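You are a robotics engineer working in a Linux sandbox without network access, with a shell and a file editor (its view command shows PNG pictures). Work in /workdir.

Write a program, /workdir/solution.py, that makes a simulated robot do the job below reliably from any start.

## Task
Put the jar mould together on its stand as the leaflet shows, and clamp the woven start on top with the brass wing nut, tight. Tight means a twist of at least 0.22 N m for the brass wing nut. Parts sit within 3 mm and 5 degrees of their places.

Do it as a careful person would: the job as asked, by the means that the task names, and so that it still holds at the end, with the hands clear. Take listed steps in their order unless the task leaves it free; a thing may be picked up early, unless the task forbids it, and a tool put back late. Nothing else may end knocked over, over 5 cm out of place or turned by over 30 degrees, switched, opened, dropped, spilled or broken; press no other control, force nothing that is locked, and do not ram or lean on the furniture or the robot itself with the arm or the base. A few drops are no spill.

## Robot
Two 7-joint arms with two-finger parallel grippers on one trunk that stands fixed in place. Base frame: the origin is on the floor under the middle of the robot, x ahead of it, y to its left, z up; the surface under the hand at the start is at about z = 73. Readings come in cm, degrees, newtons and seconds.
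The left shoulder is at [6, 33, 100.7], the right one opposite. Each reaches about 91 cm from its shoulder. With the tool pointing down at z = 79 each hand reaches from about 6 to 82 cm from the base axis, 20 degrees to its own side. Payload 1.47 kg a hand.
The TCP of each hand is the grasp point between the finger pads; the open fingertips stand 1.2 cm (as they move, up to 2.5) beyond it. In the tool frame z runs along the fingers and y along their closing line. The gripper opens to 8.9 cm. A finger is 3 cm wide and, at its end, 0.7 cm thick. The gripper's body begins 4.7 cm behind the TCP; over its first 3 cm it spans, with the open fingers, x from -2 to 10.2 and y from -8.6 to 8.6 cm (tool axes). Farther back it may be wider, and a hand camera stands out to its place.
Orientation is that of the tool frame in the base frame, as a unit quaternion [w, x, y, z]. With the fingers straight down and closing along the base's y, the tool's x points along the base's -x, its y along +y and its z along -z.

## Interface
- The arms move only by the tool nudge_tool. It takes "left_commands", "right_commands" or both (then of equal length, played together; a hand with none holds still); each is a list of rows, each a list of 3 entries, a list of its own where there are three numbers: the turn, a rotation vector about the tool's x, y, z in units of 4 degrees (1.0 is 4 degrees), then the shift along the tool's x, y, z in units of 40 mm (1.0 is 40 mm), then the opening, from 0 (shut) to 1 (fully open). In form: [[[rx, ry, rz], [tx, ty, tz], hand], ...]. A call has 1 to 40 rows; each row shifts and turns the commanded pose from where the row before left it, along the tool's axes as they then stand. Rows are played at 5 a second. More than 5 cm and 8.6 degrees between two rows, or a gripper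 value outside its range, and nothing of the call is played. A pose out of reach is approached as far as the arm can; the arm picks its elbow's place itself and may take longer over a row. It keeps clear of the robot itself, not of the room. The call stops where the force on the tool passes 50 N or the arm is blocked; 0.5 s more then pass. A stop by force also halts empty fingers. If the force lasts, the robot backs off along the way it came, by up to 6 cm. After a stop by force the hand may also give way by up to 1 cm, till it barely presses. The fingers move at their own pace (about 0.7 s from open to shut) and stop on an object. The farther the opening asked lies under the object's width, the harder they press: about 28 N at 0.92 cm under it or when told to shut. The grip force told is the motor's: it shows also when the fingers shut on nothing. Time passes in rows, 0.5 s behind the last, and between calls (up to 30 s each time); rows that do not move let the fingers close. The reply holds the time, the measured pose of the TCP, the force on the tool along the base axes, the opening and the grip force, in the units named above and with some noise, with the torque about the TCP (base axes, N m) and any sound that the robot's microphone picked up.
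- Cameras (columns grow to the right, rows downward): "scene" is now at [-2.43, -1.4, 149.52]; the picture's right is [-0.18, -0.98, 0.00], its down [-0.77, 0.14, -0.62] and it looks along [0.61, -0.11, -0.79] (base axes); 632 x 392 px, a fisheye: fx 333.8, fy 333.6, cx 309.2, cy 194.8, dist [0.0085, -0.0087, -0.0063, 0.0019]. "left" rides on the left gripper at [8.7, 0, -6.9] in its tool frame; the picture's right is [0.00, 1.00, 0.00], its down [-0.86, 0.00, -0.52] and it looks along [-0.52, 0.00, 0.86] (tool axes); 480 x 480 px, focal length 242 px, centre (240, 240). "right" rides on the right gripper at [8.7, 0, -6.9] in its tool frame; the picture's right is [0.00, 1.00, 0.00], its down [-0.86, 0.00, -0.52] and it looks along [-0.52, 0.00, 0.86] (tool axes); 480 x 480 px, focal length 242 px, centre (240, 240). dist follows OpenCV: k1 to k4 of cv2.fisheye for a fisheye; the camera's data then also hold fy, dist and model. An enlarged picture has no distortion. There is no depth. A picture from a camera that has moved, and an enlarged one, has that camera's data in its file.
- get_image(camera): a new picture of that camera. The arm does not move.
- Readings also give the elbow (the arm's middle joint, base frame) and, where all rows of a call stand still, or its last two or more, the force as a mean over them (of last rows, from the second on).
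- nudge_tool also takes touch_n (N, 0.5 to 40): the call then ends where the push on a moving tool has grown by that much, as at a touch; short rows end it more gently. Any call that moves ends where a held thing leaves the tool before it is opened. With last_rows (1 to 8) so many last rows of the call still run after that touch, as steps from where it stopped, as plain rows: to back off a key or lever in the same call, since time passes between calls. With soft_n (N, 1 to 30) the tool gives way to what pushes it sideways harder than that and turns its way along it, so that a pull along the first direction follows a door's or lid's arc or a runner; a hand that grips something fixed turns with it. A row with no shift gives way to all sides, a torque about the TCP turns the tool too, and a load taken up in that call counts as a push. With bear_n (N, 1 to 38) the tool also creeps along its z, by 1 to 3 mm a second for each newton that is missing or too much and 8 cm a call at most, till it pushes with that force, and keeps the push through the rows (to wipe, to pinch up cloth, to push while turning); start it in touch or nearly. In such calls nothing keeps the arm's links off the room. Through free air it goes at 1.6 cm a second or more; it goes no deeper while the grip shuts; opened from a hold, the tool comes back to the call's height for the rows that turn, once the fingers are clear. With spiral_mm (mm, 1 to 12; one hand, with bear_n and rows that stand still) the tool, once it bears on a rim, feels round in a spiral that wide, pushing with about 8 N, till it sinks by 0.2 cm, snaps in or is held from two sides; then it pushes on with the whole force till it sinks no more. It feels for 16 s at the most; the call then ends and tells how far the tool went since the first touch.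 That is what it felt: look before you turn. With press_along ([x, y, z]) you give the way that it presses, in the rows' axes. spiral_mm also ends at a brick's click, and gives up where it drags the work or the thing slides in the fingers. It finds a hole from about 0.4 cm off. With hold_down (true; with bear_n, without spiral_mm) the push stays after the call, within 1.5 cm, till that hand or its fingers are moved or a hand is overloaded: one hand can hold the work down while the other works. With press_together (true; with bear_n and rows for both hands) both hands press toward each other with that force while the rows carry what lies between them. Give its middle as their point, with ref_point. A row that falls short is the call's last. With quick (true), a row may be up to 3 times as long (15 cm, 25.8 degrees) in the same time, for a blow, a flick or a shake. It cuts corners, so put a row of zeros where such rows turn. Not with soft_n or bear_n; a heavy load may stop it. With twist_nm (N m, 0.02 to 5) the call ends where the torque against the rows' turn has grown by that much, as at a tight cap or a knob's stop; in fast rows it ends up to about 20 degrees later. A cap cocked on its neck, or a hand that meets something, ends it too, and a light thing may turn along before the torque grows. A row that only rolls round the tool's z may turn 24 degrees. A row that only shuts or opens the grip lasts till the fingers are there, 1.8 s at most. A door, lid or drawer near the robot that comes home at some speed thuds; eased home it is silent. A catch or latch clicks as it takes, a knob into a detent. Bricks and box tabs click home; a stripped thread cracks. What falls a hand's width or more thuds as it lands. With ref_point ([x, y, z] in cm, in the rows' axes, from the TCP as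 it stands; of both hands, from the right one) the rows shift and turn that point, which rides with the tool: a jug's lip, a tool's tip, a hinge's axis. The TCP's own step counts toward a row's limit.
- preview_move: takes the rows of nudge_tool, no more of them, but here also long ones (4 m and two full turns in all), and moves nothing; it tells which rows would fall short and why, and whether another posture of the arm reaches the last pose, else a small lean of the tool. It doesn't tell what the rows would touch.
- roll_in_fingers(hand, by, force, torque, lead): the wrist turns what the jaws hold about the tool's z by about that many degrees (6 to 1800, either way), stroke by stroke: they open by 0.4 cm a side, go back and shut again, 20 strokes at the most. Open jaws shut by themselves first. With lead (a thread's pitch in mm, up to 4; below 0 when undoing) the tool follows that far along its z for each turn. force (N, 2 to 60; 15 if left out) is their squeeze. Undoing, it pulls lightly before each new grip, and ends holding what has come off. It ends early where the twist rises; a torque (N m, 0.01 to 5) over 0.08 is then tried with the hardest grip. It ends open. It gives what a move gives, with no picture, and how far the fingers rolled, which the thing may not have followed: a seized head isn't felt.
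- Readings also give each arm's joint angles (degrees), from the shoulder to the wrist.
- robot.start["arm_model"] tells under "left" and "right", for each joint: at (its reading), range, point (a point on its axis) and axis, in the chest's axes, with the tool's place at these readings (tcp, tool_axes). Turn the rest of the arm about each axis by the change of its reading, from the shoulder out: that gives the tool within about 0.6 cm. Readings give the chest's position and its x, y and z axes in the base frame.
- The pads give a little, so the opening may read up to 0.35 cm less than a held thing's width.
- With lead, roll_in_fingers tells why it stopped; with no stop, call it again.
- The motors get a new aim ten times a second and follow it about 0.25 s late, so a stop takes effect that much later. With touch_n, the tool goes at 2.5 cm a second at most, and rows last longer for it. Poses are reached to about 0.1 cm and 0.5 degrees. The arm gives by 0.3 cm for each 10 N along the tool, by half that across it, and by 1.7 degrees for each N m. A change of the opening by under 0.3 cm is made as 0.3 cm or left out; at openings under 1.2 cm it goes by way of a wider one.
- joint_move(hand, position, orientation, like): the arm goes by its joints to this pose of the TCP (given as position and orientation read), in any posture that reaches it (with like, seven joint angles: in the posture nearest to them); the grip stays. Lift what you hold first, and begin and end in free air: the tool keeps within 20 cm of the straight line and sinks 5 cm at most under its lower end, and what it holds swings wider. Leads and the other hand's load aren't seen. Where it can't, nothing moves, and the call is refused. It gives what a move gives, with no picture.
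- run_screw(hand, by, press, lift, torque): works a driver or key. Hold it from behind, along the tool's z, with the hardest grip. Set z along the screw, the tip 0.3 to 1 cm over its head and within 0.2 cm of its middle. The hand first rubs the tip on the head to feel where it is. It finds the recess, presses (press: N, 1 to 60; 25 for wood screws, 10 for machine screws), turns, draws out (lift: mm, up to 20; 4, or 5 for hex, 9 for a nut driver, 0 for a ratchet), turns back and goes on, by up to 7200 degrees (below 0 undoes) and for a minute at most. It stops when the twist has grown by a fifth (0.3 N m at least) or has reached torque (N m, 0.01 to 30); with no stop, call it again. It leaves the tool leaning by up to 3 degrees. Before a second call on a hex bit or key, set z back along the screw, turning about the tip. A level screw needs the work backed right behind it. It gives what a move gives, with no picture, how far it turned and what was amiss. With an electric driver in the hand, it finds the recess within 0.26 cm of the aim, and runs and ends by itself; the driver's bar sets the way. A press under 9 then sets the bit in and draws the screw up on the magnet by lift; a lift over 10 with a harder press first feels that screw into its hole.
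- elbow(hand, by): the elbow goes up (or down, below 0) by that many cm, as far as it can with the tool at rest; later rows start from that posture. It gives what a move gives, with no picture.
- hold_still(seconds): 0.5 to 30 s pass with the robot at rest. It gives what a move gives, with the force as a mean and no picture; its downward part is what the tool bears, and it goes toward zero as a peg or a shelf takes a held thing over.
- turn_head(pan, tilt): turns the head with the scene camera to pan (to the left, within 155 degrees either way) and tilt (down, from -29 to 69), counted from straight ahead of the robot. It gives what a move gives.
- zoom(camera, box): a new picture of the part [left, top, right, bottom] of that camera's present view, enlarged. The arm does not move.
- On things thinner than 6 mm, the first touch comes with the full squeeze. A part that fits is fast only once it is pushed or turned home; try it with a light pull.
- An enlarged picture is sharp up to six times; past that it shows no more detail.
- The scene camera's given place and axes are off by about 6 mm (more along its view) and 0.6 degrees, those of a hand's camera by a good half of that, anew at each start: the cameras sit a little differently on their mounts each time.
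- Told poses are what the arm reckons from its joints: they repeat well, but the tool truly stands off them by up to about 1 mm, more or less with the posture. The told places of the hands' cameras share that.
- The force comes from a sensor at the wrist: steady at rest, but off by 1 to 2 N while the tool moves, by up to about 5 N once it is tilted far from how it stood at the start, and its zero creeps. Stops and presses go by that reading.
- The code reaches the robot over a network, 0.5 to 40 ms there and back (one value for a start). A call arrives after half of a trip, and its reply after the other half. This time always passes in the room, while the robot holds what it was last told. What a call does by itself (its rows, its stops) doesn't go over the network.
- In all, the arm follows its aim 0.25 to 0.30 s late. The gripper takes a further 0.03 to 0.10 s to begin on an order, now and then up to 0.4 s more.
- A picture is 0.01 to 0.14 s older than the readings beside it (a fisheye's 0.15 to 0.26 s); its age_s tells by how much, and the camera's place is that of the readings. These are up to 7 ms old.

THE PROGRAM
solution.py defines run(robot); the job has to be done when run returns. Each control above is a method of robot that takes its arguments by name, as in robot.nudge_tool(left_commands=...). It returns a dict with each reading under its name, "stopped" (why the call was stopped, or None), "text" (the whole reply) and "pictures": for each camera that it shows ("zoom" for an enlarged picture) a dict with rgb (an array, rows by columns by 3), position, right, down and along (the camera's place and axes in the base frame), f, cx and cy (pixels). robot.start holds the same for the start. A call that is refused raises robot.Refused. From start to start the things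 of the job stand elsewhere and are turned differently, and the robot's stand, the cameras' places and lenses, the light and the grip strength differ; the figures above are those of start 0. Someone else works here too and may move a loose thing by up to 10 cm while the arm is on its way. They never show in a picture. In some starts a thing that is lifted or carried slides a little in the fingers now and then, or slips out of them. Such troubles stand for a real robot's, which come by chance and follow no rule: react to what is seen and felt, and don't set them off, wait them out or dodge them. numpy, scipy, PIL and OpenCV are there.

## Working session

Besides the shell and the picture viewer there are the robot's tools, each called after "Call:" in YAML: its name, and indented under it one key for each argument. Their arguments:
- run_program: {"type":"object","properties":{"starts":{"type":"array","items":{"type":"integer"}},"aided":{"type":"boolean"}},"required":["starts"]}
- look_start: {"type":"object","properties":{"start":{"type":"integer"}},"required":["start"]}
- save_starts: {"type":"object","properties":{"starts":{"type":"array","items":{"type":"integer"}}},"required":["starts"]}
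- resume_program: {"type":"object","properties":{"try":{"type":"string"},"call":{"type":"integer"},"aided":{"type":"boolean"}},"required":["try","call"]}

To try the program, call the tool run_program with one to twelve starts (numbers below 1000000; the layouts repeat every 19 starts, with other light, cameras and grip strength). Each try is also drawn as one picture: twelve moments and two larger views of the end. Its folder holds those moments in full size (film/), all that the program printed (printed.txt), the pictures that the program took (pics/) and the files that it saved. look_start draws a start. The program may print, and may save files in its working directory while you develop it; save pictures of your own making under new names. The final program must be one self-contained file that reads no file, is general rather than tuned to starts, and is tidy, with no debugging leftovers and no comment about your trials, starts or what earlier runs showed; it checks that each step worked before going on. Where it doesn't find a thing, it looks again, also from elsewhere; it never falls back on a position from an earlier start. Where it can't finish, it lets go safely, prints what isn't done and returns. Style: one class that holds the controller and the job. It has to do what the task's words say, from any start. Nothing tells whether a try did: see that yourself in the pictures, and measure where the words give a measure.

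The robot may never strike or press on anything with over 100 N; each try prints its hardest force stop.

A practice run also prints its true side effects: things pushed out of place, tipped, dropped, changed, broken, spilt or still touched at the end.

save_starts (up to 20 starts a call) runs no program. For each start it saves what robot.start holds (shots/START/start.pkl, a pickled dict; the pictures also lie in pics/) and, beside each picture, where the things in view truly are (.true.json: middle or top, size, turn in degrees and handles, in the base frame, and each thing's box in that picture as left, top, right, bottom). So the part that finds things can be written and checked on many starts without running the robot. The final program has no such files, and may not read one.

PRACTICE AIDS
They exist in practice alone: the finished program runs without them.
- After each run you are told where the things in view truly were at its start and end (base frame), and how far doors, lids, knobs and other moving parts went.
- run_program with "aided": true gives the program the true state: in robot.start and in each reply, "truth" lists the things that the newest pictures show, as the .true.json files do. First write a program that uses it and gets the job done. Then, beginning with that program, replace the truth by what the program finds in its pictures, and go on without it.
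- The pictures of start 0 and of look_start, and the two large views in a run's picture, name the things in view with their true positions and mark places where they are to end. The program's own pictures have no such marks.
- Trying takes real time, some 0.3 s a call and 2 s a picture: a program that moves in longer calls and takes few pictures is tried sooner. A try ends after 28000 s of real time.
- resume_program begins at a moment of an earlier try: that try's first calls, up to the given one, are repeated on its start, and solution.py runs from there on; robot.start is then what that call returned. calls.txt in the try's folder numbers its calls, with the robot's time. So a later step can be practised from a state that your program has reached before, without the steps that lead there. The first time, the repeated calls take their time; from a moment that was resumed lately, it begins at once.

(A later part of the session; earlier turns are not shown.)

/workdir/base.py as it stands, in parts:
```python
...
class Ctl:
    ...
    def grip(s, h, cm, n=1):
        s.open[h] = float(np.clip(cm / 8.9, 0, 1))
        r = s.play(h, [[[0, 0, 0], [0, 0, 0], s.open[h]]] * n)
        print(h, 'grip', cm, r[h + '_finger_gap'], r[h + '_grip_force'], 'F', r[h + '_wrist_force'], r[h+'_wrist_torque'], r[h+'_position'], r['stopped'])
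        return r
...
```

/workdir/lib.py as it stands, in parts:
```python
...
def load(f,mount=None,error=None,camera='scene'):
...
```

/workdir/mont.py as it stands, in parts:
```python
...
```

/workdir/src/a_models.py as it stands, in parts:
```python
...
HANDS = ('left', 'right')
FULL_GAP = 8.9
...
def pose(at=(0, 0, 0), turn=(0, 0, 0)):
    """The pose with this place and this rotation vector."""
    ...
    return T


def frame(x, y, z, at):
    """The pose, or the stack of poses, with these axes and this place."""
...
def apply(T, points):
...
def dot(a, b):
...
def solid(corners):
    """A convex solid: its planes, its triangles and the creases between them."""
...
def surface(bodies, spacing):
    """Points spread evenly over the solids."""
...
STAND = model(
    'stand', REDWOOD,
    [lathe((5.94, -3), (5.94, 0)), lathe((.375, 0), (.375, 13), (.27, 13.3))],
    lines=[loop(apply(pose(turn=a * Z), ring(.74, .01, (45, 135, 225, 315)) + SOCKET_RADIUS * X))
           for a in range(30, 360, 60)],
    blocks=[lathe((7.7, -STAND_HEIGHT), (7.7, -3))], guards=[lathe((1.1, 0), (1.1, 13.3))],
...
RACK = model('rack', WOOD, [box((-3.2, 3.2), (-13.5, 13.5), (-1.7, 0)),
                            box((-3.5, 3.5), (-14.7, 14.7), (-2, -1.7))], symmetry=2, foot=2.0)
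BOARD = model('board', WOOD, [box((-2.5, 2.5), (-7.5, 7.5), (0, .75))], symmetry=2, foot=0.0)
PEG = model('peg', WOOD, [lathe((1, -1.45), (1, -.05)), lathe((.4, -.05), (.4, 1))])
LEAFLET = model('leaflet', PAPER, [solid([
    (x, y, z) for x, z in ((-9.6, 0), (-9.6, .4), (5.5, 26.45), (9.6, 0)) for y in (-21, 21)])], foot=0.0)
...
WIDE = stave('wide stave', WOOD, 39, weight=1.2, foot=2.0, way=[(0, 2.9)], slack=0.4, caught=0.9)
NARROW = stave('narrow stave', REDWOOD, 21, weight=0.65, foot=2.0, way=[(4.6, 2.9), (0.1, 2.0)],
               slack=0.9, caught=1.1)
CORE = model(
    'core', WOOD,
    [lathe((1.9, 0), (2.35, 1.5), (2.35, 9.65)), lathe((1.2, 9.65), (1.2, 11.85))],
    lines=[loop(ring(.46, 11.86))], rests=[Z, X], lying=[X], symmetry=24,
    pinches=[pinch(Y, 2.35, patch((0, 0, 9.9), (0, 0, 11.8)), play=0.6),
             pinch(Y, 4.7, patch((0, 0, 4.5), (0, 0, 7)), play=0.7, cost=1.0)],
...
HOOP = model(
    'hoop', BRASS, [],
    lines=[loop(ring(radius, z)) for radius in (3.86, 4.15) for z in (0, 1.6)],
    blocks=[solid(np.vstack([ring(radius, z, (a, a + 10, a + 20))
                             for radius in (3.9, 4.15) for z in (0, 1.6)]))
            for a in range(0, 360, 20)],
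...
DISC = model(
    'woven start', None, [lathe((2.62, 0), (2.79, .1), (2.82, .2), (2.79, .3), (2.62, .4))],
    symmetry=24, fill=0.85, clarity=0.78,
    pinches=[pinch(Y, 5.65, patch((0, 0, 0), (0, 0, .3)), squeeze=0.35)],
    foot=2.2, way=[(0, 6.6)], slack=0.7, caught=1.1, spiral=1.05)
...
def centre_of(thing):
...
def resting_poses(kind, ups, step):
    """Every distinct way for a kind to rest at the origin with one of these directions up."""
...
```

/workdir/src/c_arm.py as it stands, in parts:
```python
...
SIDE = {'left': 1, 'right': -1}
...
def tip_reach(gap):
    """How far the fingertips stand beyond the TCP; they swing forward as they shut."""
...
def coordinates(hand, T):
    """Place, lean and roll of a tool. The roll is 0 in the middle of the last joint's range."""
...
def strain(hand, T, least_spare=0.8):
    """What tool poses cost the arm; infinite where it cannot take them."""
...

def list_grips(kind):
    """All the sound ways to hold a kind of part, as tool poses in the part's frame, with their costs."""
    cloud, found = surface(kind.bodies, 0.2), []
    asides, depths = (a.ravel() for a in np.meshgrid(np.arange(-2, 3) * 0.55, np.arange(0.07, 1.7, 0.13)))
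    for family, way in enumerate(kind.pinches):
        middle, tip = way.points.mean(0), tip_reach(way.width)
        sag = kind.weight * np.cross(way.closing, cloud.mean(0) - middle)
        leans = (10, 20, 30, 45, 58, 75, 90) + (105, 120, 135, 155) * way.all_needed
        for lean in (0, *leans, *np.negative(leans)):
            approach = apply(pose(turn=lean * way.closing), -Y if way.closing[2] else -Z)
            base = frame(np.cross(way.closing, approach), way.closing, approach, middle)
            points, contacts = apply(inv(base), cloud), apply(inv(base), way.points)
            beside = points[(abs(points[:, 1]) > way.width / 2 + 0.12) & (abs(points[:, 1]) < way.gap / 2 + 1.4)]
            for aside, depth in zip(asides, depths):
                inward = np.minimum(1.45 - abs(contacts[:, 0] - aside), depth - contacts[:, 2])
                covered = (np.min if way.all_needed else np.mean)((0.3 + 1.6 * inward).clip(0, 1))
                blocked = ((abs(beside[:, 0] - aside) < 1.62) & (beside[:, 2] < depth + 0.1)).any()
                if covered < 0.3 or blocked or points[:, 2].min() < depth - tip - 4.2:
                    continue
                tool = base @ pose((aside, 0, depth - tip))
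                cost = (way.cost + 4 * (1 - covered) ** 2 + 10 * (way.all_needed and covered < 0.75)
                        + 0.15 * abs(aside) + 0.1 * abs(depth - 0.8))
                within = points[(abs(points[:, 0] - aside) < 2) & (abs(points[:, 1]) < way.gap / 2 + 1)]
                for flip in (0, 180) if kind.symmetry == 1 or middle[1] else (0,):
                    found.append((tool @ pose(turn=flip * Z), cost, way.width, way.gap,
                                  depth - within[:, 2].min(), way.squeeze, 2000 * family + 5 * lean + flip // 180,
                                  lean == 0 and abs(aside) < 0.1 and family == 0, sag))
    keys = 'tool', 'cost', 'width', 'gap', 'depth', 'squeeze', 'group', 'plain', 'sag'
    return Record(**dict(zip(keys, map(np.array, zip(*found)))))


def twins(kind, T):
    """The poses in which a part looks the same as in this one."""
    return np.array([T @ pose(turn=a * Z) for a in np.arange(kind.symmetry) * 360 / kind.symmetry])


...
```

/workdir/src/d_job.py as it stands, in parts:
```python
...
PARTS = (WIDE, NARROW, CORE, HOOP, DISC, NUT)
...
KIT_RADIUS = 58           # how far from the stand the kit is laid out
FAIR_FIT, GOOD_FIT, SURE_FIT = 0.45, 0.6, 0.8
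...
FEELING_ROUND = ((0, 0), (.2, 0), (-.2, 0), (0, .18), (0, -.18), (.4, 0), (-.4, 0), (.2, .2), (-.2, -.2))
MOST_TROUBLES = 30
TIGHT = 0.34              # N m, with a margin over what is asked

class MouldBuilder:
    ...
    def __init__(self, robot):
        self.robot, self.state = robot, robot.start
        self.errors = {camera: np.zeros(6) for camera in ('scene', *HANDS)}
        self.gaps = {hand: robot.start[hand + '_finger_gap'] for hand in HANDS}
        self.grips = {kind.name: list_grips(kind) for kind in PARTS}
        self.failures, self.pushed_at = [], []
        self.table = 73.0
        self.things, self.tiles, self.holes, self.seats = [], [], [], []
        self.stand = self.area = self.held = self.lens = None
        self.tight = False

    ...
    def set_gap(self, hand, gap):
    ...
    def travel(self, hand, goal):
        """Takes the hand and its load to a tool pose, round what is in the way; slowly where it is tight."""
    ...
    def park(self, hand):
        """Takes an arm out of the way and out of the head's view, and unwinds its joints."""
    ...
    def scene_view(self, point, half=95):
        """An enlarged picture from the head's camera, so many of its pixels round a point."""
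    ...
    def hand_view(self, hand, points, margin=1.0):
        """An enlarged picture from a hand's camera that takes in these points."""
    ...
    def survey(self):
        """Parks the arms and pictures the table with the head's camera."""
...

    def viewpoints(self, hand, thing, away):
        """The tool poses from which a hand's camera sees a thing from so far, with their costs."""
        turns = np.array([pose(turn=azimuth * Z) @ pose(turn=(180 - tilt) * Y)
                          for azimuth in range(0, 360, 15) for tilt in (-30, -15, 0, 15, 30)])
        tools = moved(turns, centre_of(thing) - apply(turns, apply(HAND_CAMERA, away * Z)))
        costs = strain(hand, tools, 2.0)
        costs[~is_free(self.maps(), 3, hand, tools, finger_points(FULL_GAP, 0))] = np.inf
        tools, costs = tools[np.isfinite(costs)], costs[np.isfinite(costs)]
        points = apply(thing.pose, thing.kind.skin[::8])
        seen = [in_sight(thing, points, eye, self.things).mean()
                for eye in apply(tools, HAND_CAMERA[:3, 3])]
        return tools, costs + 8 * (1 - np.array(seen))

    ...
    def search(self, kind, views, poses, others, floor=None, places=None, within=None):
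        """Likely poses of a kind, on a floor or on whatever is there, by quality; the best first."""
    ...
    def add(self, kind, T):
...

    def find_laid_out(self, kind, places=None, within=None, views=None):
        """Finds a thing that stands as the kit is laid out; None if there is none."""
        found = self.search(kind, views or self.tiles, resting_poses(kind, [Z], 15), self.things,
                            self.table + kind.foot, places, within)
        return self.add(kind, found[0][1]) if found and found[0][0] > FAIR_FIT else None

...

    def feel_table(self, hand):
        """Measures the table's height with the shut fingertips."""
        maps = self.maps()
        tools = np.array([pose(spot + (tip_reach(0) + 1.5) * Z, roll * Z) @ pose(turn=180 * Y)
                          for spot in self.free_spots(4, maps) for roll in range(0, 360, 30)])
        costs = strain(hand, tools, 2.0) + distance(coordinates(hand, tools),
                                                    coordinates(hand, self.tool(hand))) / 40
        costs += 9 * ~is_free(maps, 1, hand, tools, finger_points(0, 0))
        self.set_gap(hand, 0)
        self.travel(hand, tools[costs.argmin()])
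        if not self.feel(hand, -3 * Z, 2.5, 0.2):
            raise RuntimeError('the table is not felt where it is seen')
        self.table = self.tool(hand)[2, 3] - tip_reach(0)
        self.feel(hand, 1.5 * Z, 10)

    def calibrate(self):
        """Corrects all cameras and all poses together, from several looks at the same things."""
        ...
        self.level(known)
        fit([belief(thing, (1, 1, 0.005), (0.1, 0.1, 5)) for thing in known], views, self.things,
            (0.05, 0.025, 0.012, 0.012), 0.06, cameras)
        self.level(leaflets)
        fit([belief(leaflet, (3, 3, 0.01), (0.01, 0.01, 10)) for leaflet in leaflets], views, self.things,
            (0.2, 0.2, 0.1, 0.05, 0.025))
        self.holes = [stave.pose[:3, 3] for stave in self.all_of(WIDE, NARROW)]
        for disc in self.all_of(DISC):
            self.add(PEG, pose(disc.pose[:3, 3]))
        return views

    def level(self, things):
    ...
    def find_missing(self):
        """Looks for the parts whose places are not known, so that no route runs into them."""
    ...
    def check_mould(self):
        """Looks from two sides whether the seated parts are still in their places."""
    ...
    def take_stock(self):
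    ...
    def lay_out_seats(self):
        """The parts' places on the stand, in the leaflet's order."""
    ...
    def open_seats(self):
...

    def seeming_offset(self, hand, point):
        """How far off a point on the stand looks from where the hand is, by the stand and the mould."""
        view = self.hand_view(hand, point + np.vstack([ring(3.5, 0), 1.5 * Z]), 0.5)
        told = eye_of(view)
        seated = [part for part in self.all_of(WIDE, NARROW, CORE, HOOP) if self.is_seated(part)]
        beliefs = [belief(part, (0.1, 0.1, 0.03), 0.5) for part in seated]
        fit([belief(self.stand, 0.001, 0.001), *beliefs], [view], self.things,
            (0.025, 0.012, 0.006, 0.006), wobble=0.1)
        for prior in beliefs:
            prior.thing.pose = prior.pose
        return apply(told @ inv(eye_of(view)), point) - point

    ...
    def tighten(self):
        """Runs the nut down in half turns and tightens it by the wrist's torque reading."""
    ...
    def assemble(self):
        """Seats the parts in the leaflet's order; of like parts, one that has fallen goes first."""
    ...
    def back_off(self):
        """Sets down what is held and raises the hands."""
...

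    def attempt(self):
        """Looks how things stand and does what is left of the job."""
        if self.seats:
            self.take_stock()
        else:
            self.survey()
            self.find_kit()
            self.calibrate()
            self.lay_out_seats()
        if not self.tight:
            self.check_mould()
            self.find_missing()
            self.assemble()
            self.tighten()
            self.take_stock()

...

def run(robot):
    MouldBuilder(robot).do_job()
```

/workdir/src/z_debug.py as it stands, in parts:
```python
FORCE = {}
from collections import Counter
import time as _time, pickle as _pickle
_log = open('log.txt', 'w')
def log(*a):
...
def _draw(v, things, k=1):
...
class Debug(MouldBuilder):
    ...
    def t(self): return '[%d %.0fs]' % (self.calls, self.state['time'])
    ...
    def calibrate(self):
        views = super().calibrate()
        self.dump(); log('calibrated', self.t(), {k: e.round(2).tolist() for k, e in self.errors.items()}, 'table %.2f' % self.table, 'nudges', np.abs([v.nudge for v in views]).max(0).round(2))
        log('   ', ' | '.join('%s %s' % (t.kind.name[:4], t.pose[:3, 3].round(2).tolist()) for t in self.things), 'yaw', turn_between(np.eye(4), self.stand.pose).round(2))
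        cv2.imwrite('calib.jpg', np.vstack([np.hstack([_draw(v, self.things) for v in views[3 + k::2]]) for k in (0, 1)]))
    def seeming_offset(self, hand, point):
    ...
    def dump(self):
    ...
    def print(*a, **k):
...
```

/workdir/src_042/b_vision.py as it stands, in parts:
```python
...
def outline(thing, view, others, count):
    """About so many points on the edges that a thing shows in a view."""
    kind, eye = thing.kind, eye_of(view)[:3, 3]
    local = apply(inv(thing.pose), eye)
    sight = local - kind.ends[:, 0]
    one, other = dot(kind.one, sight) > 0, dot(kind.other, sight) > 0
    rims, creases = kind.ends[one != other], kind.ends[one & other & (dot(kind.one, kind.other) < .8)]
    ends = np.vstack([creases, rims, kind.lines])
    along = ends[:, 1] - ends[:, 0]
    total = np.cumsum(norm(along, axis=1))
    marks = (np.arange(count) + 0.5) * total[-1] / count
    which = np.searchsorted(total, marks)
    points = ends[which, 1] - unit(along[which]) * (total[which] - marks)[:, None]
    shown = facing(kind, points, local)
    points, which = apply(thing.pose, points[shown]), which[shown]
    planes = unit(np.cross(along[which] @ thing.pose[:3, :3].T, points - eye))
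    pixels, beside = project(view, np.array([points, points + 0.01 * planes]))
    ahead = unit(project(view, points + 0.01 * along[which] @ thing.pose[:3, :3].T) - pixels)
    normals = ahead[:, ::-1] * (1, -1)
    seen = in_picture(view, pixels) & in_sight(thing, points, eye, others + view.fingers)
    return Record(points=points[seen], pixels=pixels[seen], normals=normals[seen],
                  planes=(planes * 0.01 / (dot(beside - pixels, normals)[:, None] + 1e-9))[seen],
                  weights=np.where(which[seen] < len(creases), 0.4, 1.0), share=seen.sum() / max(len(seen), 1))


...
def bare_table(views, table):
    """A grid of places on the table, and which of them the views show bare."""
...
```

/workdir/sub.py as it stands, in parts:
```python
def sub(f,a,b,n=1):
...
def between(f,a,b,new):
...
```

```bash
cd /workdir; sed -n 72,92p runs/043_start70/log.txt | cut -c1-220; ls runs/043_start70 | head -80 | tr '\n' ' '
```

```text
PICK [246 482s] hoop right group 100 depth 1.83 cost 1.9 (53.85,26.3,73) yaw-112 -> seat (64.03,-17.04,86.45) yaw-150 j [47, 23, -38]
   refit [249 490s] d039 q 0.96 d [-0.34  0.06 -0.07] [-0.1  0.1 -0.3] at [53.51 26.35 72.93] TRUE [53.6, 26.5, 73.8] yaw 35.0 tilt 0
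   refit [256 498s] d040 q 0.29 d [ 0.01 -0.01 -0.08] [-2.2  1.  -0.1] at [53.58 26.37 75.43] TRUE [53.8, 26.4, 74.2] yaw 36.0 tilt 5
   refit [257 498s] d041 q 0.35 d [ 0.5   0.18 -0.35] [-1.4  0.9  0.3] at [54.07 26.58 75.16] TRUE [53.9, 26.4, 73.9] yaw 36.0 tilt 2
   refit [257 498s] d042 q 0.42 d [ 0.36  0.14 -0.17] [-2.7  2.8  0.6] at [53.91 26.52 74.74] TRUE [53.9, 26.4, 73.9] yaw 36.0 tilt 2
   refit [257 498s] d043 q 0.33 d [ 0.02 -0.18 -0.22] [-5.7  2.5  1. ] at [53.56 26.16 74.09] TRUE [53.9, 26.4, 73.9] yaw 36.0 tilt 2
   refit [257 498s] d044 q 0.33 d [ 0.01 -0.12 -0.3 ] [-2.6  0.  -2.5] at [53.54 27.36 74.97] TRUE [53.9, 26.4, 73.9] yaw 36.0 tilt 2
   refit [257 498s] d045 q 0.30 d [-0.02 -0.03 -0.02] [-0.2 -1.2  0.4] at [53.62 27.43 75.17] TRUE [53.9, 26.4, 73.9] yaw 36.0 tilt 2
   refit [257 498s] d046 q 0.41 d [-0.16 -0.12 -0.54] [-1.4  2.4  0.1] at [53.93 26.33 74.97] TRUE [53.9, 26.4, 73.9] yaw 36.0 tilt 2
## Trouble: the hoop is not as it was in the fingers.
BACK OFF [257 498s]
SET ASIDE [257 498s]
     stop [258 500s] row 1 (right hand): the held thing left the tool; 7.64 [53.87 26.51 74.67]
 inspect [282 550s] hoop True d047 [0.97, 0.97]  0.95/0s from [54. 26. 73.] to (53.98,26.41,73) yaw0 TRUE [53.9, 26.4, 73.8] yaw 36.0 tilt 0
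PICK [283 550s] hoop left group 100 depth 1.78 cost 2.2 (53.98,26.41,73) yaw-105 -> seat (64.03,-17.04,86.45) yaw135 j [61, 28, -58]
   refit [285 556s] d048 q 0.99 d [ 0.04 -0.06 -0.1 ] [ 0.4  0.  -0.3] at [54.03 26.36 72.9 ] TRUE [53.9, 26.4, 73.8] yaw 36.0 tilt 0
   refit [290 562s] d049 q 0.99 d [ 0.1   0.03 -0.04] [-0.1  0.  -0.3] at [54.05 26.32 75.17] TRUE [53.9, 26.4, 76.1] yaw 36.0 tilt 0
   held gap 8.29 27.3
   refit [292 569s] d050 q 0.98 d [ 0.04  0.13 -0.01] [-0.1 -0.2 -0.2] at [ 64.12 -16.89  91.23] TRUE [64.1, -16.8, 92.1] yaw -84.0 tilt 0
   offset [-0.03  0.03 -0.13] d051
     stop [295 575s] row 18 (left changed 8.29 [ 64.03 -17.11  86.32]
calib.jpg calls.txt d001_insp.jpg d002_wide.jpg d003_wide.jpg d004_wide.jpg d005_stand.jpg d006_wide.jpg d007_wide.jpg d008_wide.jpg d009_wide.jpg d010_stand.jpg d011_wide.jpg d012_wide.jpg d013_wide.jpg d014_wide.jpg d015_stand.jpg d016_wide.jpg d017_narr.jpg d018_narr.jpg d019_narr.jpg d020_stand.jpg d021_narr.jpg d022_narr.jpg d023_narr.jpg d024_narr.jpg d025_stand.jpg d026_narr.jpg d027_narr.jpg d028_narr.jpg d029_narr.jpg d030_stand.jpg d031_narr.jpg d032_core.jpg d033_insp.jpg d034_core.jpg d035_core.jpg d036_core.jpg d037_stand.jpg d038_core.jpg d039_hoop.jpg d040_hoop.jpg d041_hoop.jpg d042_hoop.jpg d043_hoop.jpg d044_hoop.jpg d045_hoop.jpg d046_hoop.jpg d047_insp.jpg d048_hoop.jpg d049_hoop.jpg d050_hoop.jpg d051_stand.jpg d052_hoop.jpg d053_wove.jpg d054_wove.jpg d055_wove.jpg d056_stand.jpg d057_wove.jpg d058_wing.jpg d059_wing.jpg d060_wing.jpg d061_stand.jpg d062_wing.jpg d063_wing.jpg d064_wing.jpg film film.png log.txt pics printed.txt solution.py state197.pkl state213.pkl state257.pkl state275.pkl state49.pkl 
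```

```bash
cd /workdir; for s in 70 71 72 73 74 75 76 77 78 79 80 81; do echo -n "$s: "; grep "twist" runs/043_start$s/log.txt | tail -7 | awk '{printf "%s ", $2}'; grep -h "SOUND" runs/043_start$s/log.txt | cut -c1-110 | sed 's/.*\] \[//' | sort | uniq -c | tr '\n' ';'; echo; done; grep -h END runs/043*/log.txt | tr '\n' ' '; python3 -m pyflakes solution.py 2>/dev/null | head; cat src/[a-y]_*.py | awk 'length>110' | wc -l;  cat src/[a-y]_*.py | awk 'length>100' | wc -l
```

```text
70: -0.01 0.2 0.15 0.26 0.33 0.28 0.36 
71: -0.01 -0.01 -0.01 0.2 0.27 0.23 0.35 
72: -0.01 -0.01 0.08 0.18 0.23 0.25 0.37 
73: 0.25 0.27 0.27 0.3 0.33 0.34 0.53 
74: 0.19 0.21 0.1 0.15 0.31 0.23 0.41 
75: 0.0 0.0 0.05 0.05 0.18 0.26 0.39 
76: 0.01 0.02 0.02 0.2 0.18 0.32 0.4 
77: 0.01 0.11 0.26 0.31 0.32 0.29 0.37 
78: 0.01 0.02 0.02 0.23 0.18 0.28 0.37 
79: 0.15 0.12 0.12 0.21 0.19 0.25 0.37 
80: 0.04 0.08 0.18 0.23 0.28 0.23 0.39 
81: 0.2 0.23 0.18 0.28 0.23 0.26 0.37       1 'heard: thud'];
END [448 887s] cpu 99 END [401 776s] cpu 123 END [374 696s] cpu 81 END [419 722s] cpu 87 END [371 684s] cpu 79 END [387 712s] cpu 86 END [373 710s] cpu 87 END [429 812s] cpu 93 END [380 705s] cpu 85 END [378 732s] cpu 87 END [389 730s] cpu 86 END [469 875s] cpu 93 3
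76
```

View /workdir/runs/043_start81/film.png

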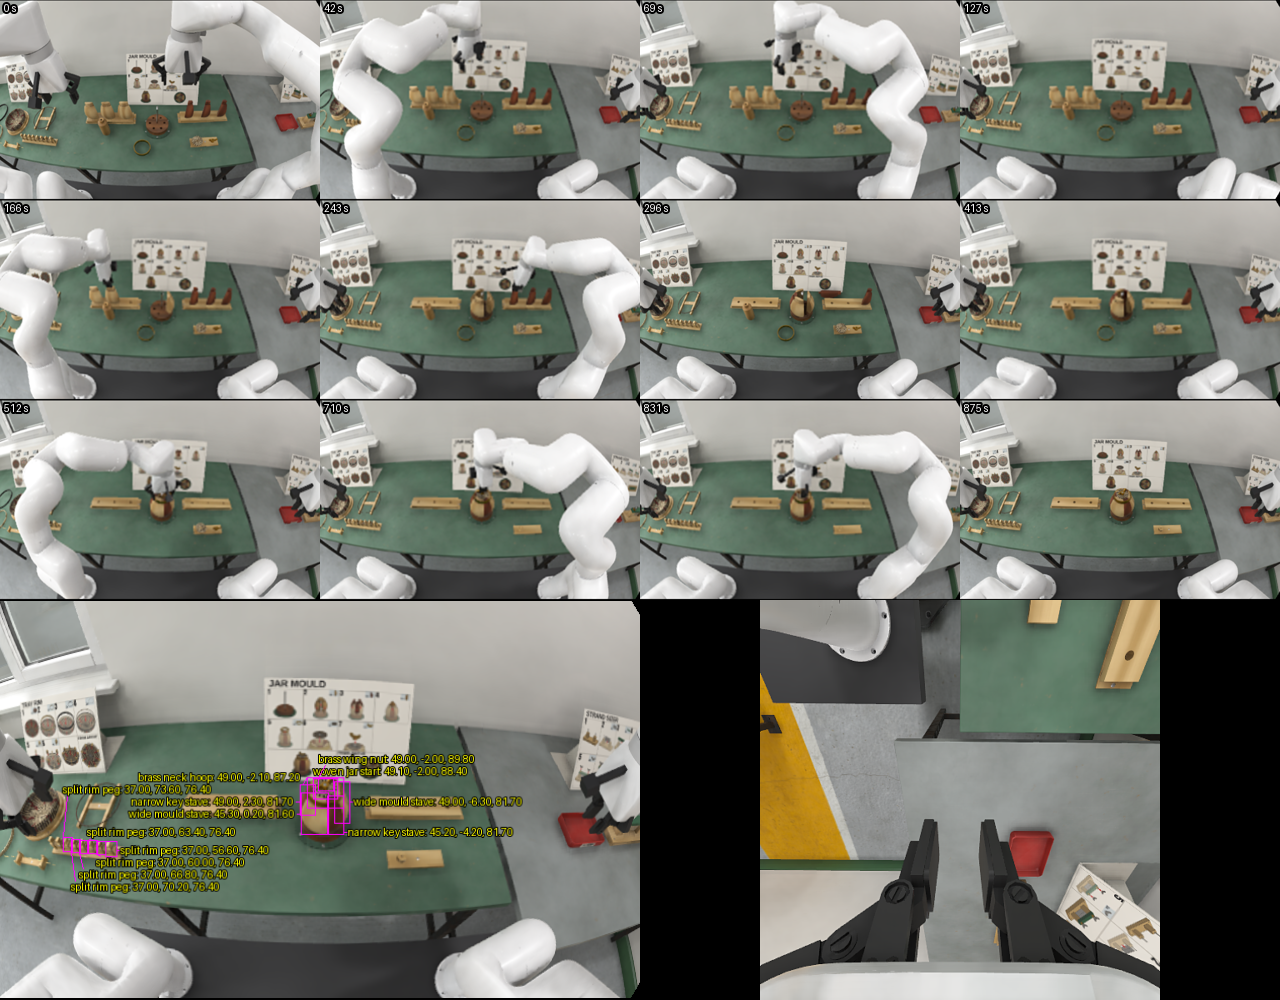

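```bash
cd /workdir; cp -r src src_043; cat > /tmp/ed.py <<'EOF'
from sub import *
sub('d','''    def viewpoints(self, hand, thing, away):''','''    def overviews(self):
        """Pictures the table from high above it with the hands' cameras."""
        views = []
        for hand, side in SIDE.items():
            self.set_gap(hand, FULL_GAP)
            for y in (38 * side, 12 * side):
                self.travel(hand, pose((38, y, 112), 180 * Y))
                views.append(self.hand_view(hand, np.array([(55, y, self.table)]), 32))
            self.park(hand)
        return views

    def viewpoints(self, hand, thing, away):''')
between('d','    def find_laid_out(','    def feel_table(','''    def find_laid_out(self, kind, views, places=None, within=None):
        """Finds a thing that stands as the kit is laid out; None if there is none."""
        found = self.search(kind, views, resting_poses(kind, [Z], 15), self.things,
                            self.table + kind.foot, places, within)
        return self.add(kind, found[0][1]) if found and found[0][0] > FAIR_FIT else None

    def find_kit(self, views):
        """Finds the stand, the racks with their staves and what else is in plain view."""
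        places, bare = bare_table(views, self.table)
        if bare.sum() < 500:
            raise RuntimeError('the table is not in view')
        self.area = whole_table = solid(np.vstack([places[bare] - Z, places[bare] + Z]))
        stand = self.find_laid_out(STAND, views)
        if not stand:
            raise RuntimeError('the stand is not in view')
        near = places[bare & (norm(places - centre_of(stand), axis=-1) < KIT_RADIUS)]
        self.area = solid(np.vstack([near - Z, near + Z]))
        racks = []
        for kind in (NARROW, WIDE):
            staves = [centre_of(stave) for _ in range(3) if (stave := self.find_laid_out(kind, views))]
            racks.append(staves and self.find_laid_out(RACK, views, [np.mean(staves, 0)],
                                                       17 - 5 * len(staves)))
        if not all(racks):
            raise RuntimeError('the racks are not in view')
        leftward = centre_of(racks[1]) - centre_of(racks[0])
        stand.pose = max(twins(STAND, stand.pose), key=lambda T: T[:3, 1] @ leftward)
        behind = apply(stand.pose, (25, 0, 10))
        self.find_laid_out(LEAFLET, [self.scene_view(behind, 190)], [behind], 20)
        self.find_laid_out(CORE, views)
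        self.find_laid_out(HOOP, views)
        if disc := self.find_laid_out(DISC, views):
            self.find_laid_out(BOARD, views, [centre_of(disc)], 6)
        self.stand, self.area = stand, whole_table

''')
sub('d','''            self.add(PEG, pose(disc.pose[:3, 3]))
        return views
''','''            self.add(PEG, pose(disc.pose[:3, 3]))
''')
between('d','    def attempt(self):','def run(robot)','''    def get_bearings(self):
        """Finds the kit and calibrates on it. The head's camera and the hands' take turns to look."""
        self.survey()
        self.things, self.stand = [], None
        for error in self.errors.values():
            error[:] = 0
        self.find_kit(self.overviews() if len(self.troubles) % 2 else self.tiles)
        self.calibrate()
        self.lay_out_seats()

    def attempt(self):
        """Looks how things stand and does what is left of the job."""
        if self.seats:
            self.take_stock()
        else:
            self.get_bearings()
        if not self.tight:
            self.check_mould()
            self.find_missing()
            self.assemble()
            self.tighten()
            self.take_stock()

    def is_hopeless(self):
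        last = self.troubles[-SAME_TROUBLES:]
        return len(self.troubles) >= MOST_TROUBLES or (len(last) == SAME_TROUBLES and len(set(last)) == 1)

    def report(self):
        left = [f'{seat.kind.name} not seen in its place' for seat in self.open_seats()]
        if not self.seats:
            left.append('nothing put together')
        if not self.tight:
            left.append('wing nut not tight')
        print(f'Not done: {", ".join(left)}.' if left else 'The mould is together and the wing nut is tight.')

    def do_job(self):
        while not self.is_hopeless():
            try:
                self.attempt()
                break
            except RuntimeError as trouble:
                self.troubles.append(str(trouble))
                print(f'Trouble: {trouble}.')
                with suppress(RuntimeError):
                    self.back_off()
        for hand in HANDS:
            with suppress(RuntimeError):
                self.park(hand)
        self.report()


''')
sub('d',"MOST_TROUBLES = 30\n","MOST_TROUBLES, SAME_TROUBLES = 30, 8      # when to give up: after so many in all, or alike in a row\n")
sub('d',"self.failures, self.pushed_at = [], []","self.troubles, self.failures, self.pushed_at = [], [], []")
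sub('z','''        views = super().calibrate()
''','''        super().calibrate()
''')
sub('z',""", 'nudges', np.abs([v.nudge for v in views]).max(0).round(2))""",")")
between('z',"        cv2.imwrite('calib.jpg'","    def seeming_offset",'''    def find_kit(self, views):
        if BLIND and not self.troubles: raise RuntimeError('forced blind')
        try: super().find_kit(views)
        finally: cv2.imwrite('kit%d.jpg' % len(self.troubles), np.hstack([_draw(v, self.things) for v in views])); log('kit', ' | '.join('%s %s' % (t.kind.name[:4], t.pose[:3, 3].round(1).tolist()) for t in self.things))
''')
sub('z',"from collections import Counter\n","BLIND = True\nfrom collections import Counter\n")
EOF
python3 /tmp/ed.py; ./build.sh; cat src/[a-y]_*.py | awk 'length>110'; grep -n "self.things, self.stand" src/d_job.py
```

```text
2064 solution.py
                  weights=np.where(which[seen] < len(creases), 0.4, 1.0), share=seen.sum() / max(len(seen), 1))
            beside = points[(abs(points[:, 1]) > way.width / 2 + 0.12) & (abs(points[:, 1]) < way.gap / 2 + 1.4)]
                                  depth - within[:, 2].min(), way.squeeze, 2000 * family + 5 * lean + flip // 180,
919:        self.things, self.stand = [], None
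```

```bash
cd /workdir; cat > /tmp/ed.py <<'EOF'
from sub import *
sub('b','''    return Record(points=points[seen], pixels=pixels[seen], normals=normals[seen],
                  planes=(planes * 0.01 / (dot(beside - pixels, normals)[:, None] + 1e-9))[seen],
                  weights=np.where(which[seen] < len(creases), 0.4, 1.0), share=seen.sum() / max(len(seen), 1))
''','''    planes *= 0.01 / (dot(beside - pixels, normals)[:, None] + 1e-9)
    return Record(points=points[seen], pixels=pixels[seen], normals=normals[seen], planes=planes[seen],
                  weights=np.where(which[seen] < len(creases), 0.4, 1.0),
                  share=seen.sum() / max(len(seen), 1))
''')
between('c','def list_grips(','def twins(','''def list_grips(kind):
    """All the sound ways to hold a kind of part, as tool poses in the part's frame, with their costs.

    Grips that differ only in place form a group; the more alike two groups, the nearer their numbers.
    """
    cloud, found = surface(kind.bodies, 0.2), []
    asides, depths = (a.ravel() for a in np.meshgrid(np.arange(-2, 3) * 0.55, np.arange(0.07, 1.7, 0.13)))
    for family, way in enumerate(kind.pinches):
        middle, tip = way.points.mean(0), tip_reach(way.width)
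        sag = kind.weight * np.cross(way.closing, cloud.mean(0) - middle)
        leans = (10, 20, 30, 45, 58, 75, 90) + (105, 120, 135, 155) * way.all_needed
        for lean in (0, *leans, *np.negative(leans)):
            approach = apply(pose(turn=lean * way.closing), -Y if way.closing[2] else -Z)
            base = frame(np.cross(way.closing, approach), way.closing, approach, middle)
            points, contacts = apply(inv(base), cloud), apply(inv(base), way.points)
            across = abs(points[:, 1])
            beside = points[(across > way.width / 2 + 0.12) & (across < way.gap / 2 + 1.4)]
            for aside, depth in zip(asides, depths):
                inward = np.minimum(1.45 - abs(contacts[:, 0] - aside), depth - contacts[:, 2])
                covered = (np.min if way.all_needed else np.mean)((0.3 + 1.6 * inward).clip(0, 1))
                blocked = ((abs(beside[:, 0] - aside) < 1.62) & (beside[:, 2] < depth + 0.1)).any()
                if covered < 0.3 or blocked or points[:, 2].min() < depth - tip - 4.2:
                    continue
                cost = (way.cost + 4 * (1 - covered) ** 2 + 10 * (way.all_needed and covered < 0.75)
                        + 0.15 * abs(aside) + 0.1 * abs(depth - 0.8))
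                within = points[(abs(points[:, 0] - aside) < 2) & (across < way.gap / 2 + 1)]
                for flipped in (0, 1) if kind.symmetry == 1 or middle[1] else (0,):
                    found.append(dict(
                        tool=base @ pose((aside, 0, depth - tip), 180 * flipped * Z), cost=cost, sag=sag,
                        width=way.width, gap=way.gap, squeeze=way.squeeze, depth=depth - within[:, 2].min(),
                        group=2000 * family + 5 * lean + flipped, plain=not (family or lean or aside)))
    return Record(**{key: np.array([grip[key] for grip in found]) for key in found[0]})


''')
sub('d','''            except RuntimeError as trouble:
                self.troubles.append(str(trouble))
                print(f'Trouble: {trouble}.')
                with suppress(RuntimeError):
                    self.back_off()
        for hand in HANDS:
            with suppress(RuntimeError):
''','''            except MISHAPS as trouble:
                self.troubles.append(str(trouble))
                print(f'Trouble: {trouble}.')
                with suppress(*MISHAPS):
                    self.back_off()
        for hand in HANDS:
            with suppress(*MISHAPS):
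''')
sub('d',"TIGHT = 0.34 ","MISHAPS = RuntimeError, ValueError, IndexError    # a failed step, or sums that find no answer\nTIGHT = 0.34 ")
EOF
cat > /tmp/cmp.py <<'EOF'
import sys,pickle; sys.path.insert(0,'/workdir')
from lib import *
G={k.name:vars(list_grips(k)) for k in PARTS}
if sys.argv[1]=='save': pickle.dump(G,open('/tmp/G.pkl','wb'))
else:
    H=pickle.load(open('/tmp/G.pkl','rb'))
    print([(n,k) for n in G for k in H[n] if not np.allclose(G[n][k],H[n][k])])
EOF
python3 /tmp/cmp.py save; python3 /tmp/ed.py; python3 /tmp/cmp.py cmp; ./build.sh; cat src/[a-y]_*.py | awk 'length>110'; sed -n 1,16p src/d_job.py
```

```text
[]
2069 solution.py

# ---------------------------------------------------------------- the job

PARTS = (WIDE, NARROW, CORE, HOOP, DISC, NUT)
PLAIN = Record(way=[(0, 2.9)], slack=0.0, caught=0.9, spiral=np.inf)    # to the table or a rack
PARK = {hand: pose((24, 50 * side, 112), 90 * side * Z) @ pose(turn=180 * Y)
        for hand, side in SIDE.items()}
PARK_JOINTS = [18, -57, -30, 125.5, -25.5, 106, -96]
EXTRA_MOVE = 2.2          # what it costs to set a part down on the way and take it anew
KIT_RADIUS = 58           # how far from the stand the kit is laid out
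FAIR_FIT, GOOD_FIT, SURE_FIT = 0.45, 0.6, 0.8
# Offsets to try for a part that sticks: along the camera's view, where it is least sure, and across.
FEELING_ROUND = ((0, 0), (.2, 0), (-.2, 0), (0, .18), (0, -.18), (.4, 0), (-.4, 0), (.2, .2), (-.2, -.2))
MOST_TROUBLES, SAME_TROUBLES = 30, 8      # when to give up: after so many in all, or alike in a row
MISHAPS = RuntimeError, ValueError, IndexError    # a failed step, or sums that find no answer
TIGHT = 0.34              # N m, with a margin over what is asked
```

Call:
run_program:
  starts: [96,100,102,86]
  aided: true

```text
start 96: the program ran to its end; ended at 863 s after 484 calls; force stops 0; side effects: none; picture: runs/044_start96/film.png
truly, at the start (base frame, cm): wide mould stave middle [73.4, 29.0, 80.3], turned -180.0 degrees; narrow key stave middle [73.5, -24.0, 80.3], turned -180.0 degrees; wide mould stave middle [73.4, 19.5, 80.3], turned -180.0 degrees; narrow key stave middle [73.5, -33.5, 80.3], turned -180.0 degrees; wide mould stave middle [73.4, 10.0, 80.3], turned -180.0 degrees; narrow key stave middle [73.5, -43.0, 80.3], turned -180.0 degrees; round mould core middle [62.0, 19.6, 78.9], turned 177.0 degrees; brass neck hoop middle [53.3, 5.3, 73.8], turned -111.0 degrees; woven jar start middle [58.0, -27.0, 75.4], turned 90.0 degrees; brass wing nut middle [58.0, -35.5, 75.0], turned -90.0 degrees
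truly, at the end (base frame, cm): wide mould stave middle [65.3, -4.8, 81.6], turned 150.0 degrees; narrow key stave middle [69.0, -2.6, 81.6], turned 90.0 degrees; wide mould stave middle [72.8, -4.8, 81.6], turned 30.0 degrees; narrow key stave middle [72.8, -9.1, 81.6], turned -30.0 degrees; wide mould stave middle [69.0, -11.3, 81.6], turned -90.0 degrees; narrow key stave middle [65.2, -9.2, 81.6], turned -149.0 degrees; round mould core middle [69.1, -7.0, 82.3], turned 147.0 degrees; brass neck hoop middle [69.0, -7.1, 87.2], turned -27.0 degrees; woven jar start middle [69.0, -6.9, 88.4], turned -44.0 degrees; brass wing nut middle [69.0, -7.0, 89.8], turned -42.0 degrees
Trouble: forced blind.
Trouble: there is no free way for the left hand.
Trouble: there is no free way for the right hand.
The mould is together and the wing nut is tight.

start 100: the program ran to its end; ended at 712 s after 390 calls; force stops 0; side effects: none; picture: runs/044_start100/film.png
truly, at the start (base frame, cm): wide mould stave middle [53.4, 34.0, 80.3], turned -180.0 degrees; narrow key stave middle [53.5, -19.0, 80.3], turned -180.0 degrees; wide mould stave middle [53.4, 24.5, 80.3], turned -180.0 degrees; narrow key stave middle [53.5, -28.5, 80.3], turned -180.0 degrees; wide mould stave middle [53.4, 15.0, 80.3], turned -180.0 degrees; narrow key stave middle [53.5, -38.0, 80.3], turned -180.0 degrees; round mould core middle [45.3, 25.5, 78.9], turned 117.0 degrees; brass neck hoop middle [35.9, 5.8, 73.8], turned 132.0 degrees; woven jar start middle [38.0, -22.0, 75.4], turned 90.0 degrees; brass wing nut middle [38.0, -30.5, 75.0], turned -90.0 degrees
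truly, at the end (base frame, cm): wide mould stave middle [45.2, 0.2, 81.6], turned 151.0 degrees; narrow key stave middle [49.0, 2.4, 81.7], turned 91.0 degrees; wide mould stave middle [52.8, 0.2, 81.7], turned 30.0 degrees; narrow key stave middle [52.8, -4.1, 81.7], turned -30.0 degrees; wide mould stave middle [49.0, -6.3, 81.7], turned -90.0 degrees; narrow key stave middle [45.2, -4.2, 81.6], turned -150.0 degrees; round mould core middle [49.1, -2.0, 82.3], turned -152.0 degrees; brass neck hoop middle [49.1, -2.0, 87.2], turned -112.0 degrees; woven jar start middle [49.0, -2.0, 88.4], turned -65.0 degrees; brass wing nut middle [49.0, -2.0, 89.8], turned 137.0 degrees; split rim peg middle [37.0, 56.6, 76.4], turned 0.0 degrees; split rim peg middle [37.0, 60.0, 76.4], turned 0.0 degrees; split rim peg middle [37.0, 63.4, 76.4], turned 0.0 degrees; split rim peg middle [37.0, 66.8, 76.4], turned 0.0 degrees; split rim peg middle [37.0, 70.2, 76.4], turned 0.0 degrees; split rim peg middle [37.0, 73.6, 76.4], turned 0.0 degrees
Trouble: forced blind.
Trouble: there is no free way for the left hand.
The mould is together and the wing nut is tight.

start 102: the program ran to its end; ended at 736 s after 418 calls; force stops 0; side effects: none; picture: runs/044_start102/film.png
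truly, at the start (base frame, cm): wide mould stave middle [68.4, 14.0, 80.3], turned -180.0 degrees; narrow key stave middle [68.5, -39.0, 80.3], turned -180.0 degrees; wide mould stave middle [68.5, 4.5, 80.3], turned -180.0 degrees; narrow key stave middle [68.5, -48.5, 80.3], turned -180.0 degrees; wide mould stave middle [68.5, -5.0, 80.3], turned -180.0 degrees; narrow key stave middle [68.5, -58.0, 80.3], turned -180.0 degrees; round mould core middle [79.3, -3.6, 78.9], turned 84.0 degrees; brass neck hoop middle [57.8, 18.3, 73.8], turned -65.0 degrees; woven jar start middle [53.0, -42.0, 75.4], turned 90.0 degrees; brass wing nut middle [53.9, -47.2, 74.7], turned 177.0 degrees; split rim peg middle [52.0, 36.6, 76.4], turned 0.0 degrees; split rim peg middle [52.0, 40.0, 76.4], turned 0.0 degrees
truly, at the end (base frame, cm): wide mould stave middle [60.2, -19.8, 81.7], turned 150.0 degrees; narrow key stave middle [64.0, -17.6, 81.6], turned 90.0 degrees; wide mould stave middle [67.8, -19.8, 81.7], turned 30.0 degrees; wide mould stave middle [64.0, -26.3, 81.6], turned -90.0 degrees; narrow key stave middle [60.2, -24.2, 81.6], turned -150.0 degrees; round mould core middle [63.9, -22.0, 82.3], turned 93.0 degrees; brass neck hoop middle [64.0, -21.9, 87.2], turned -96.0 degrees; woven jar start middle [64.0, -22.0, 88.4], turned 100.0 degrees; brass wing nut middle [64.0, -22.0, 89.8], turned -61.0 degrees
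Trouble: forced blind.
Trouble: there is no free way for the left hand.
The mould is together and the wing nut is tight.

start 86: the program ran to its end; ended at 879 s after 476 calls; force stops 0; side effects: none; picture: runs/044_start86/film.png
truly, at the start (base frame, cm): wide mould stave middle [58.4, 14.0, 80.3], turned -180.0 degrees; narrow key stave middle [58.5, -39.0, 80.3], turned -180.0 degrees; wide mould stave middle [58.5, 4.5, 80.3], turned -180.0 degrees; narrow key stave middle [58.5, -48.5, 80.3], turned -180.0 degrees; wide mould stave middle [58.5, -5.0, 80.3], turned -180.0 degrees; narrow key stave middle [58.5, -58.0, 80.3], turned -180.0 degrees; round mould core middle [39.9, -2.7, 78.9], turned 124.0 degrees; brass neck hoop middle [41.3, 10.2, 73.8], turned -64.0 degrees; woven jar start middle [43.0, -42.0, 75.4], turned 90.0 degrees; brass wing nut middle [43.0, -50.5, 75.0], turned -90.0 degrees; leaflet middle [77.1, -23.0, 86.3], turned -88.0 degrees
truly, at the end (base frame, cm): wide mould stave middle [50.3, -19.8, 81.6], turned 150.0 degrees; narrow key stave middle [54.0, -17.6, 81.6], turned 90.0 degrees; wide mould stave middle [57.8, -19.8, 81.6], turned 30.0 degrees; wide mould stave middle [54.0, -26.3, 81.7], turned -90.0 degrees; narrow key stave middle [50.3, -24.2, 81.6], turned -150.0 degrees; round mould core middle [54.1, -21.9, 82.3], turned -136.0 degrees; brass neck hoop middle [54.1, -22.0, 87.2], turned -37.0 degrees; woven jar start middle [53.9, -22.0, 88.4], turned 59.0 degrees; brass wing nut middle [54.0, -22.0, 89.8], turned -75.0 degrees; split rim peg middle [42.0, 50.2, 76.4], turned 0.0 degrees; split rim peg middle [42.0, 46.8, 76.4], turned 0.0 degrees; split rim peg middle [42.0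, 53.6, 76.4], turned 0.0 degrees; split rim peg middle [42.0, 43.4, 76.4], turned 0.0 degrees; split rim peg middle [42.0, 57.0, 76.4], turned 0.0 degrees; split rim peg middle [42.0, 40.0, 76.4], turned 0.0 degrees; split rim peg middle [42.0, 60.4, 76.4], turned 0.0 degrees
Trouble: forced blind.
Trouble: there is no free way for the left hand.
Trouble: the core slipped out of the fingers.
Trouble: the hoop slipped out of the fingers.
The mould is together and the wing nut is tight.
```

```bash
cd /workdir; grep -n -B4 -A6 "no free way for the right" runs/044_start96/log.txt | cut -c1-200; grep -h "^kit" runs/044_start86/log.txt; cat > /tmp/o.py <<'EOF'
import sys; sys.path.insert(0,'/workdir')
from lib import *
for hand,side in SIDE.items():
  for x,y in ((38,38),(38,12),(30,12),(45,12),(30,0)):
    print(hand,x,y,[(a,float(strain(hand,pose((x,y*side,112),a*side*Z)@pose(turn=180*Y)).round(1)),int(coordinates(hand,pose((x,y*side,112),a*side*Z)@pose(turn=180*Y))[5])) for a in (-60,-30,0,30,60,90)])
EOF
python3 /tmp/o.py
```

```text
114-   refit [333 579s] d063 q 0.84 d [-0.07 -0.14  0.06] [1.7 0.2 2.6] at [68.98 -9.95 91.08] TRUE [69.1, -10.3, 92.1] yaw 91.0 tilt 22
115-   refit [333 579s] d064 q 0.74 d [-0.11  0.64  0.26] [-0.1  0.7  2.8] at [68.93 -9.21 90.66] TRUE [69.1, -10.3, 92.1] yaw 91.0 tilt 22
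116-   refit [333 579s] d065 q 0.60 d [-0.16  0.75  0.15] [-1.9  0.7  1.5] at [68.9  -9.13 89.95] TRUE [69.1, -10.3, 92.1] yaw 91.0 tilt 22
117-   held gap 0.4 22.8
118:## Trouble: there is no free way for the right hand.
119-BACK OFF [333 579s]
120-SET ASIDE [333 579s]
121-   refit [336 584s] d066 q 0.83 d [-0.05 -0.03 -0.  ] [-0.4 -0.2 -0. ] at [68.96 -9.9  91.41] TRUE [69.1, -10.1, 92.4] yaw 88.0 tilt 21
122-     stop [338 588s] row 12 (right change 0.4 [69.08 -9.73 88.71]
123-   put [338 588s] [0.07 0.07 0.16] [-0.3, -0.8, 0.4]
124- inspect [347 600s] wing nut True d067 [0.94, 0.91]  0.93/0s from [ 69. -10.  89.] to (69.09,-9.65,88.64) z(0.01,-0.41,0.91) x(0,0.91,0.41) TRUE [69.1, -10.2, 89.6] yaw 90.0 tilt 24
kit stan [53.4, -23.0, 76.8] | narr [58.6, -49.9, 74.9] | narr [58.6, -59.4, 74.9] | narr [58.7, -40.3, 74.9] | rack [58.8, -49.7, 75.0] | wide [58.6, 3.3, 75.5] | wide [58.9, 12.9, 75.4] | wide [58.3, -6.1, 75.2] | rack [59.5, 3.3, 74.8] | leaf [77.3, -24.6, 73.0] | core [39.2, -3.6, 73.9] | hoop [41.4, 9.2, 73.0] | wove [42.4, -42.8, 75.4] | boar [42.5, -47.1, 72.9]
left 38 38 [(-60, 0.5, -133), (-30, inf, -163), (0, inf, 166), (30, 0.5, 136), (60, 0.0, 106), (90, 0.0, 76)]
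left 38 12 [(-60, inf, -165), (-30, inf, 164), (0, 0.5, 134), (30, 0.0, 104), (60, 0.0, 74), (90, 0.0, 44)]
left 30 12 [(-60, inf, -174), (-30, 1.2, 155), (0, 0.2, 125), (30, 0.0, 95), (60, 0.0, 65), (90, 0.0, 35)]
left 45 12 [(-60, inf, -158), (-30, inf, 171), (0, 0.7, 141), (30, 0.0, 111), (60, 0.0, 81), (90, 0.0, 51)]
left 30 0 [(-60, inf, 178), (-30, 1.0, 148), (0, 0.0, 118), (30, 0.0, 88), (60, 0.0, 58), (90, 0.0, 28)]
right 38 38 [(-60, 0.5, 133), (-30, inf, 163), (0, inf, -166), (30, 0.5, -136), (60, 0.0, -106), (90, 0.0, -76)]
right 38 12 [(-60, inf, 165), (-30, inf, -164), (0, 0.5, -134), (30, 0.0, -104), (60, 0.0, -74), (90, 0.0, -44)]
right 30 12 [(-60, inf, 174), (-30, 1.2, -155), (0, 0.2, -125), (30, 0.0, -95), (60, 0.0, -65), (90, 0.0, -35)]
right 45 12 [(-60, inf, 158), (-30, inf, -171), (0, 0.7, -141), (30, 0.0, -111), (60, 0.0, -81), (90, 0.0, -51)]
right 30 0 [(-60, inf, -178), (-30, 1.0, -148), (0, 0.0, -118), (30, 0.0, -88), (60, 0.0, -58), (90, 0.0, -28)]
```

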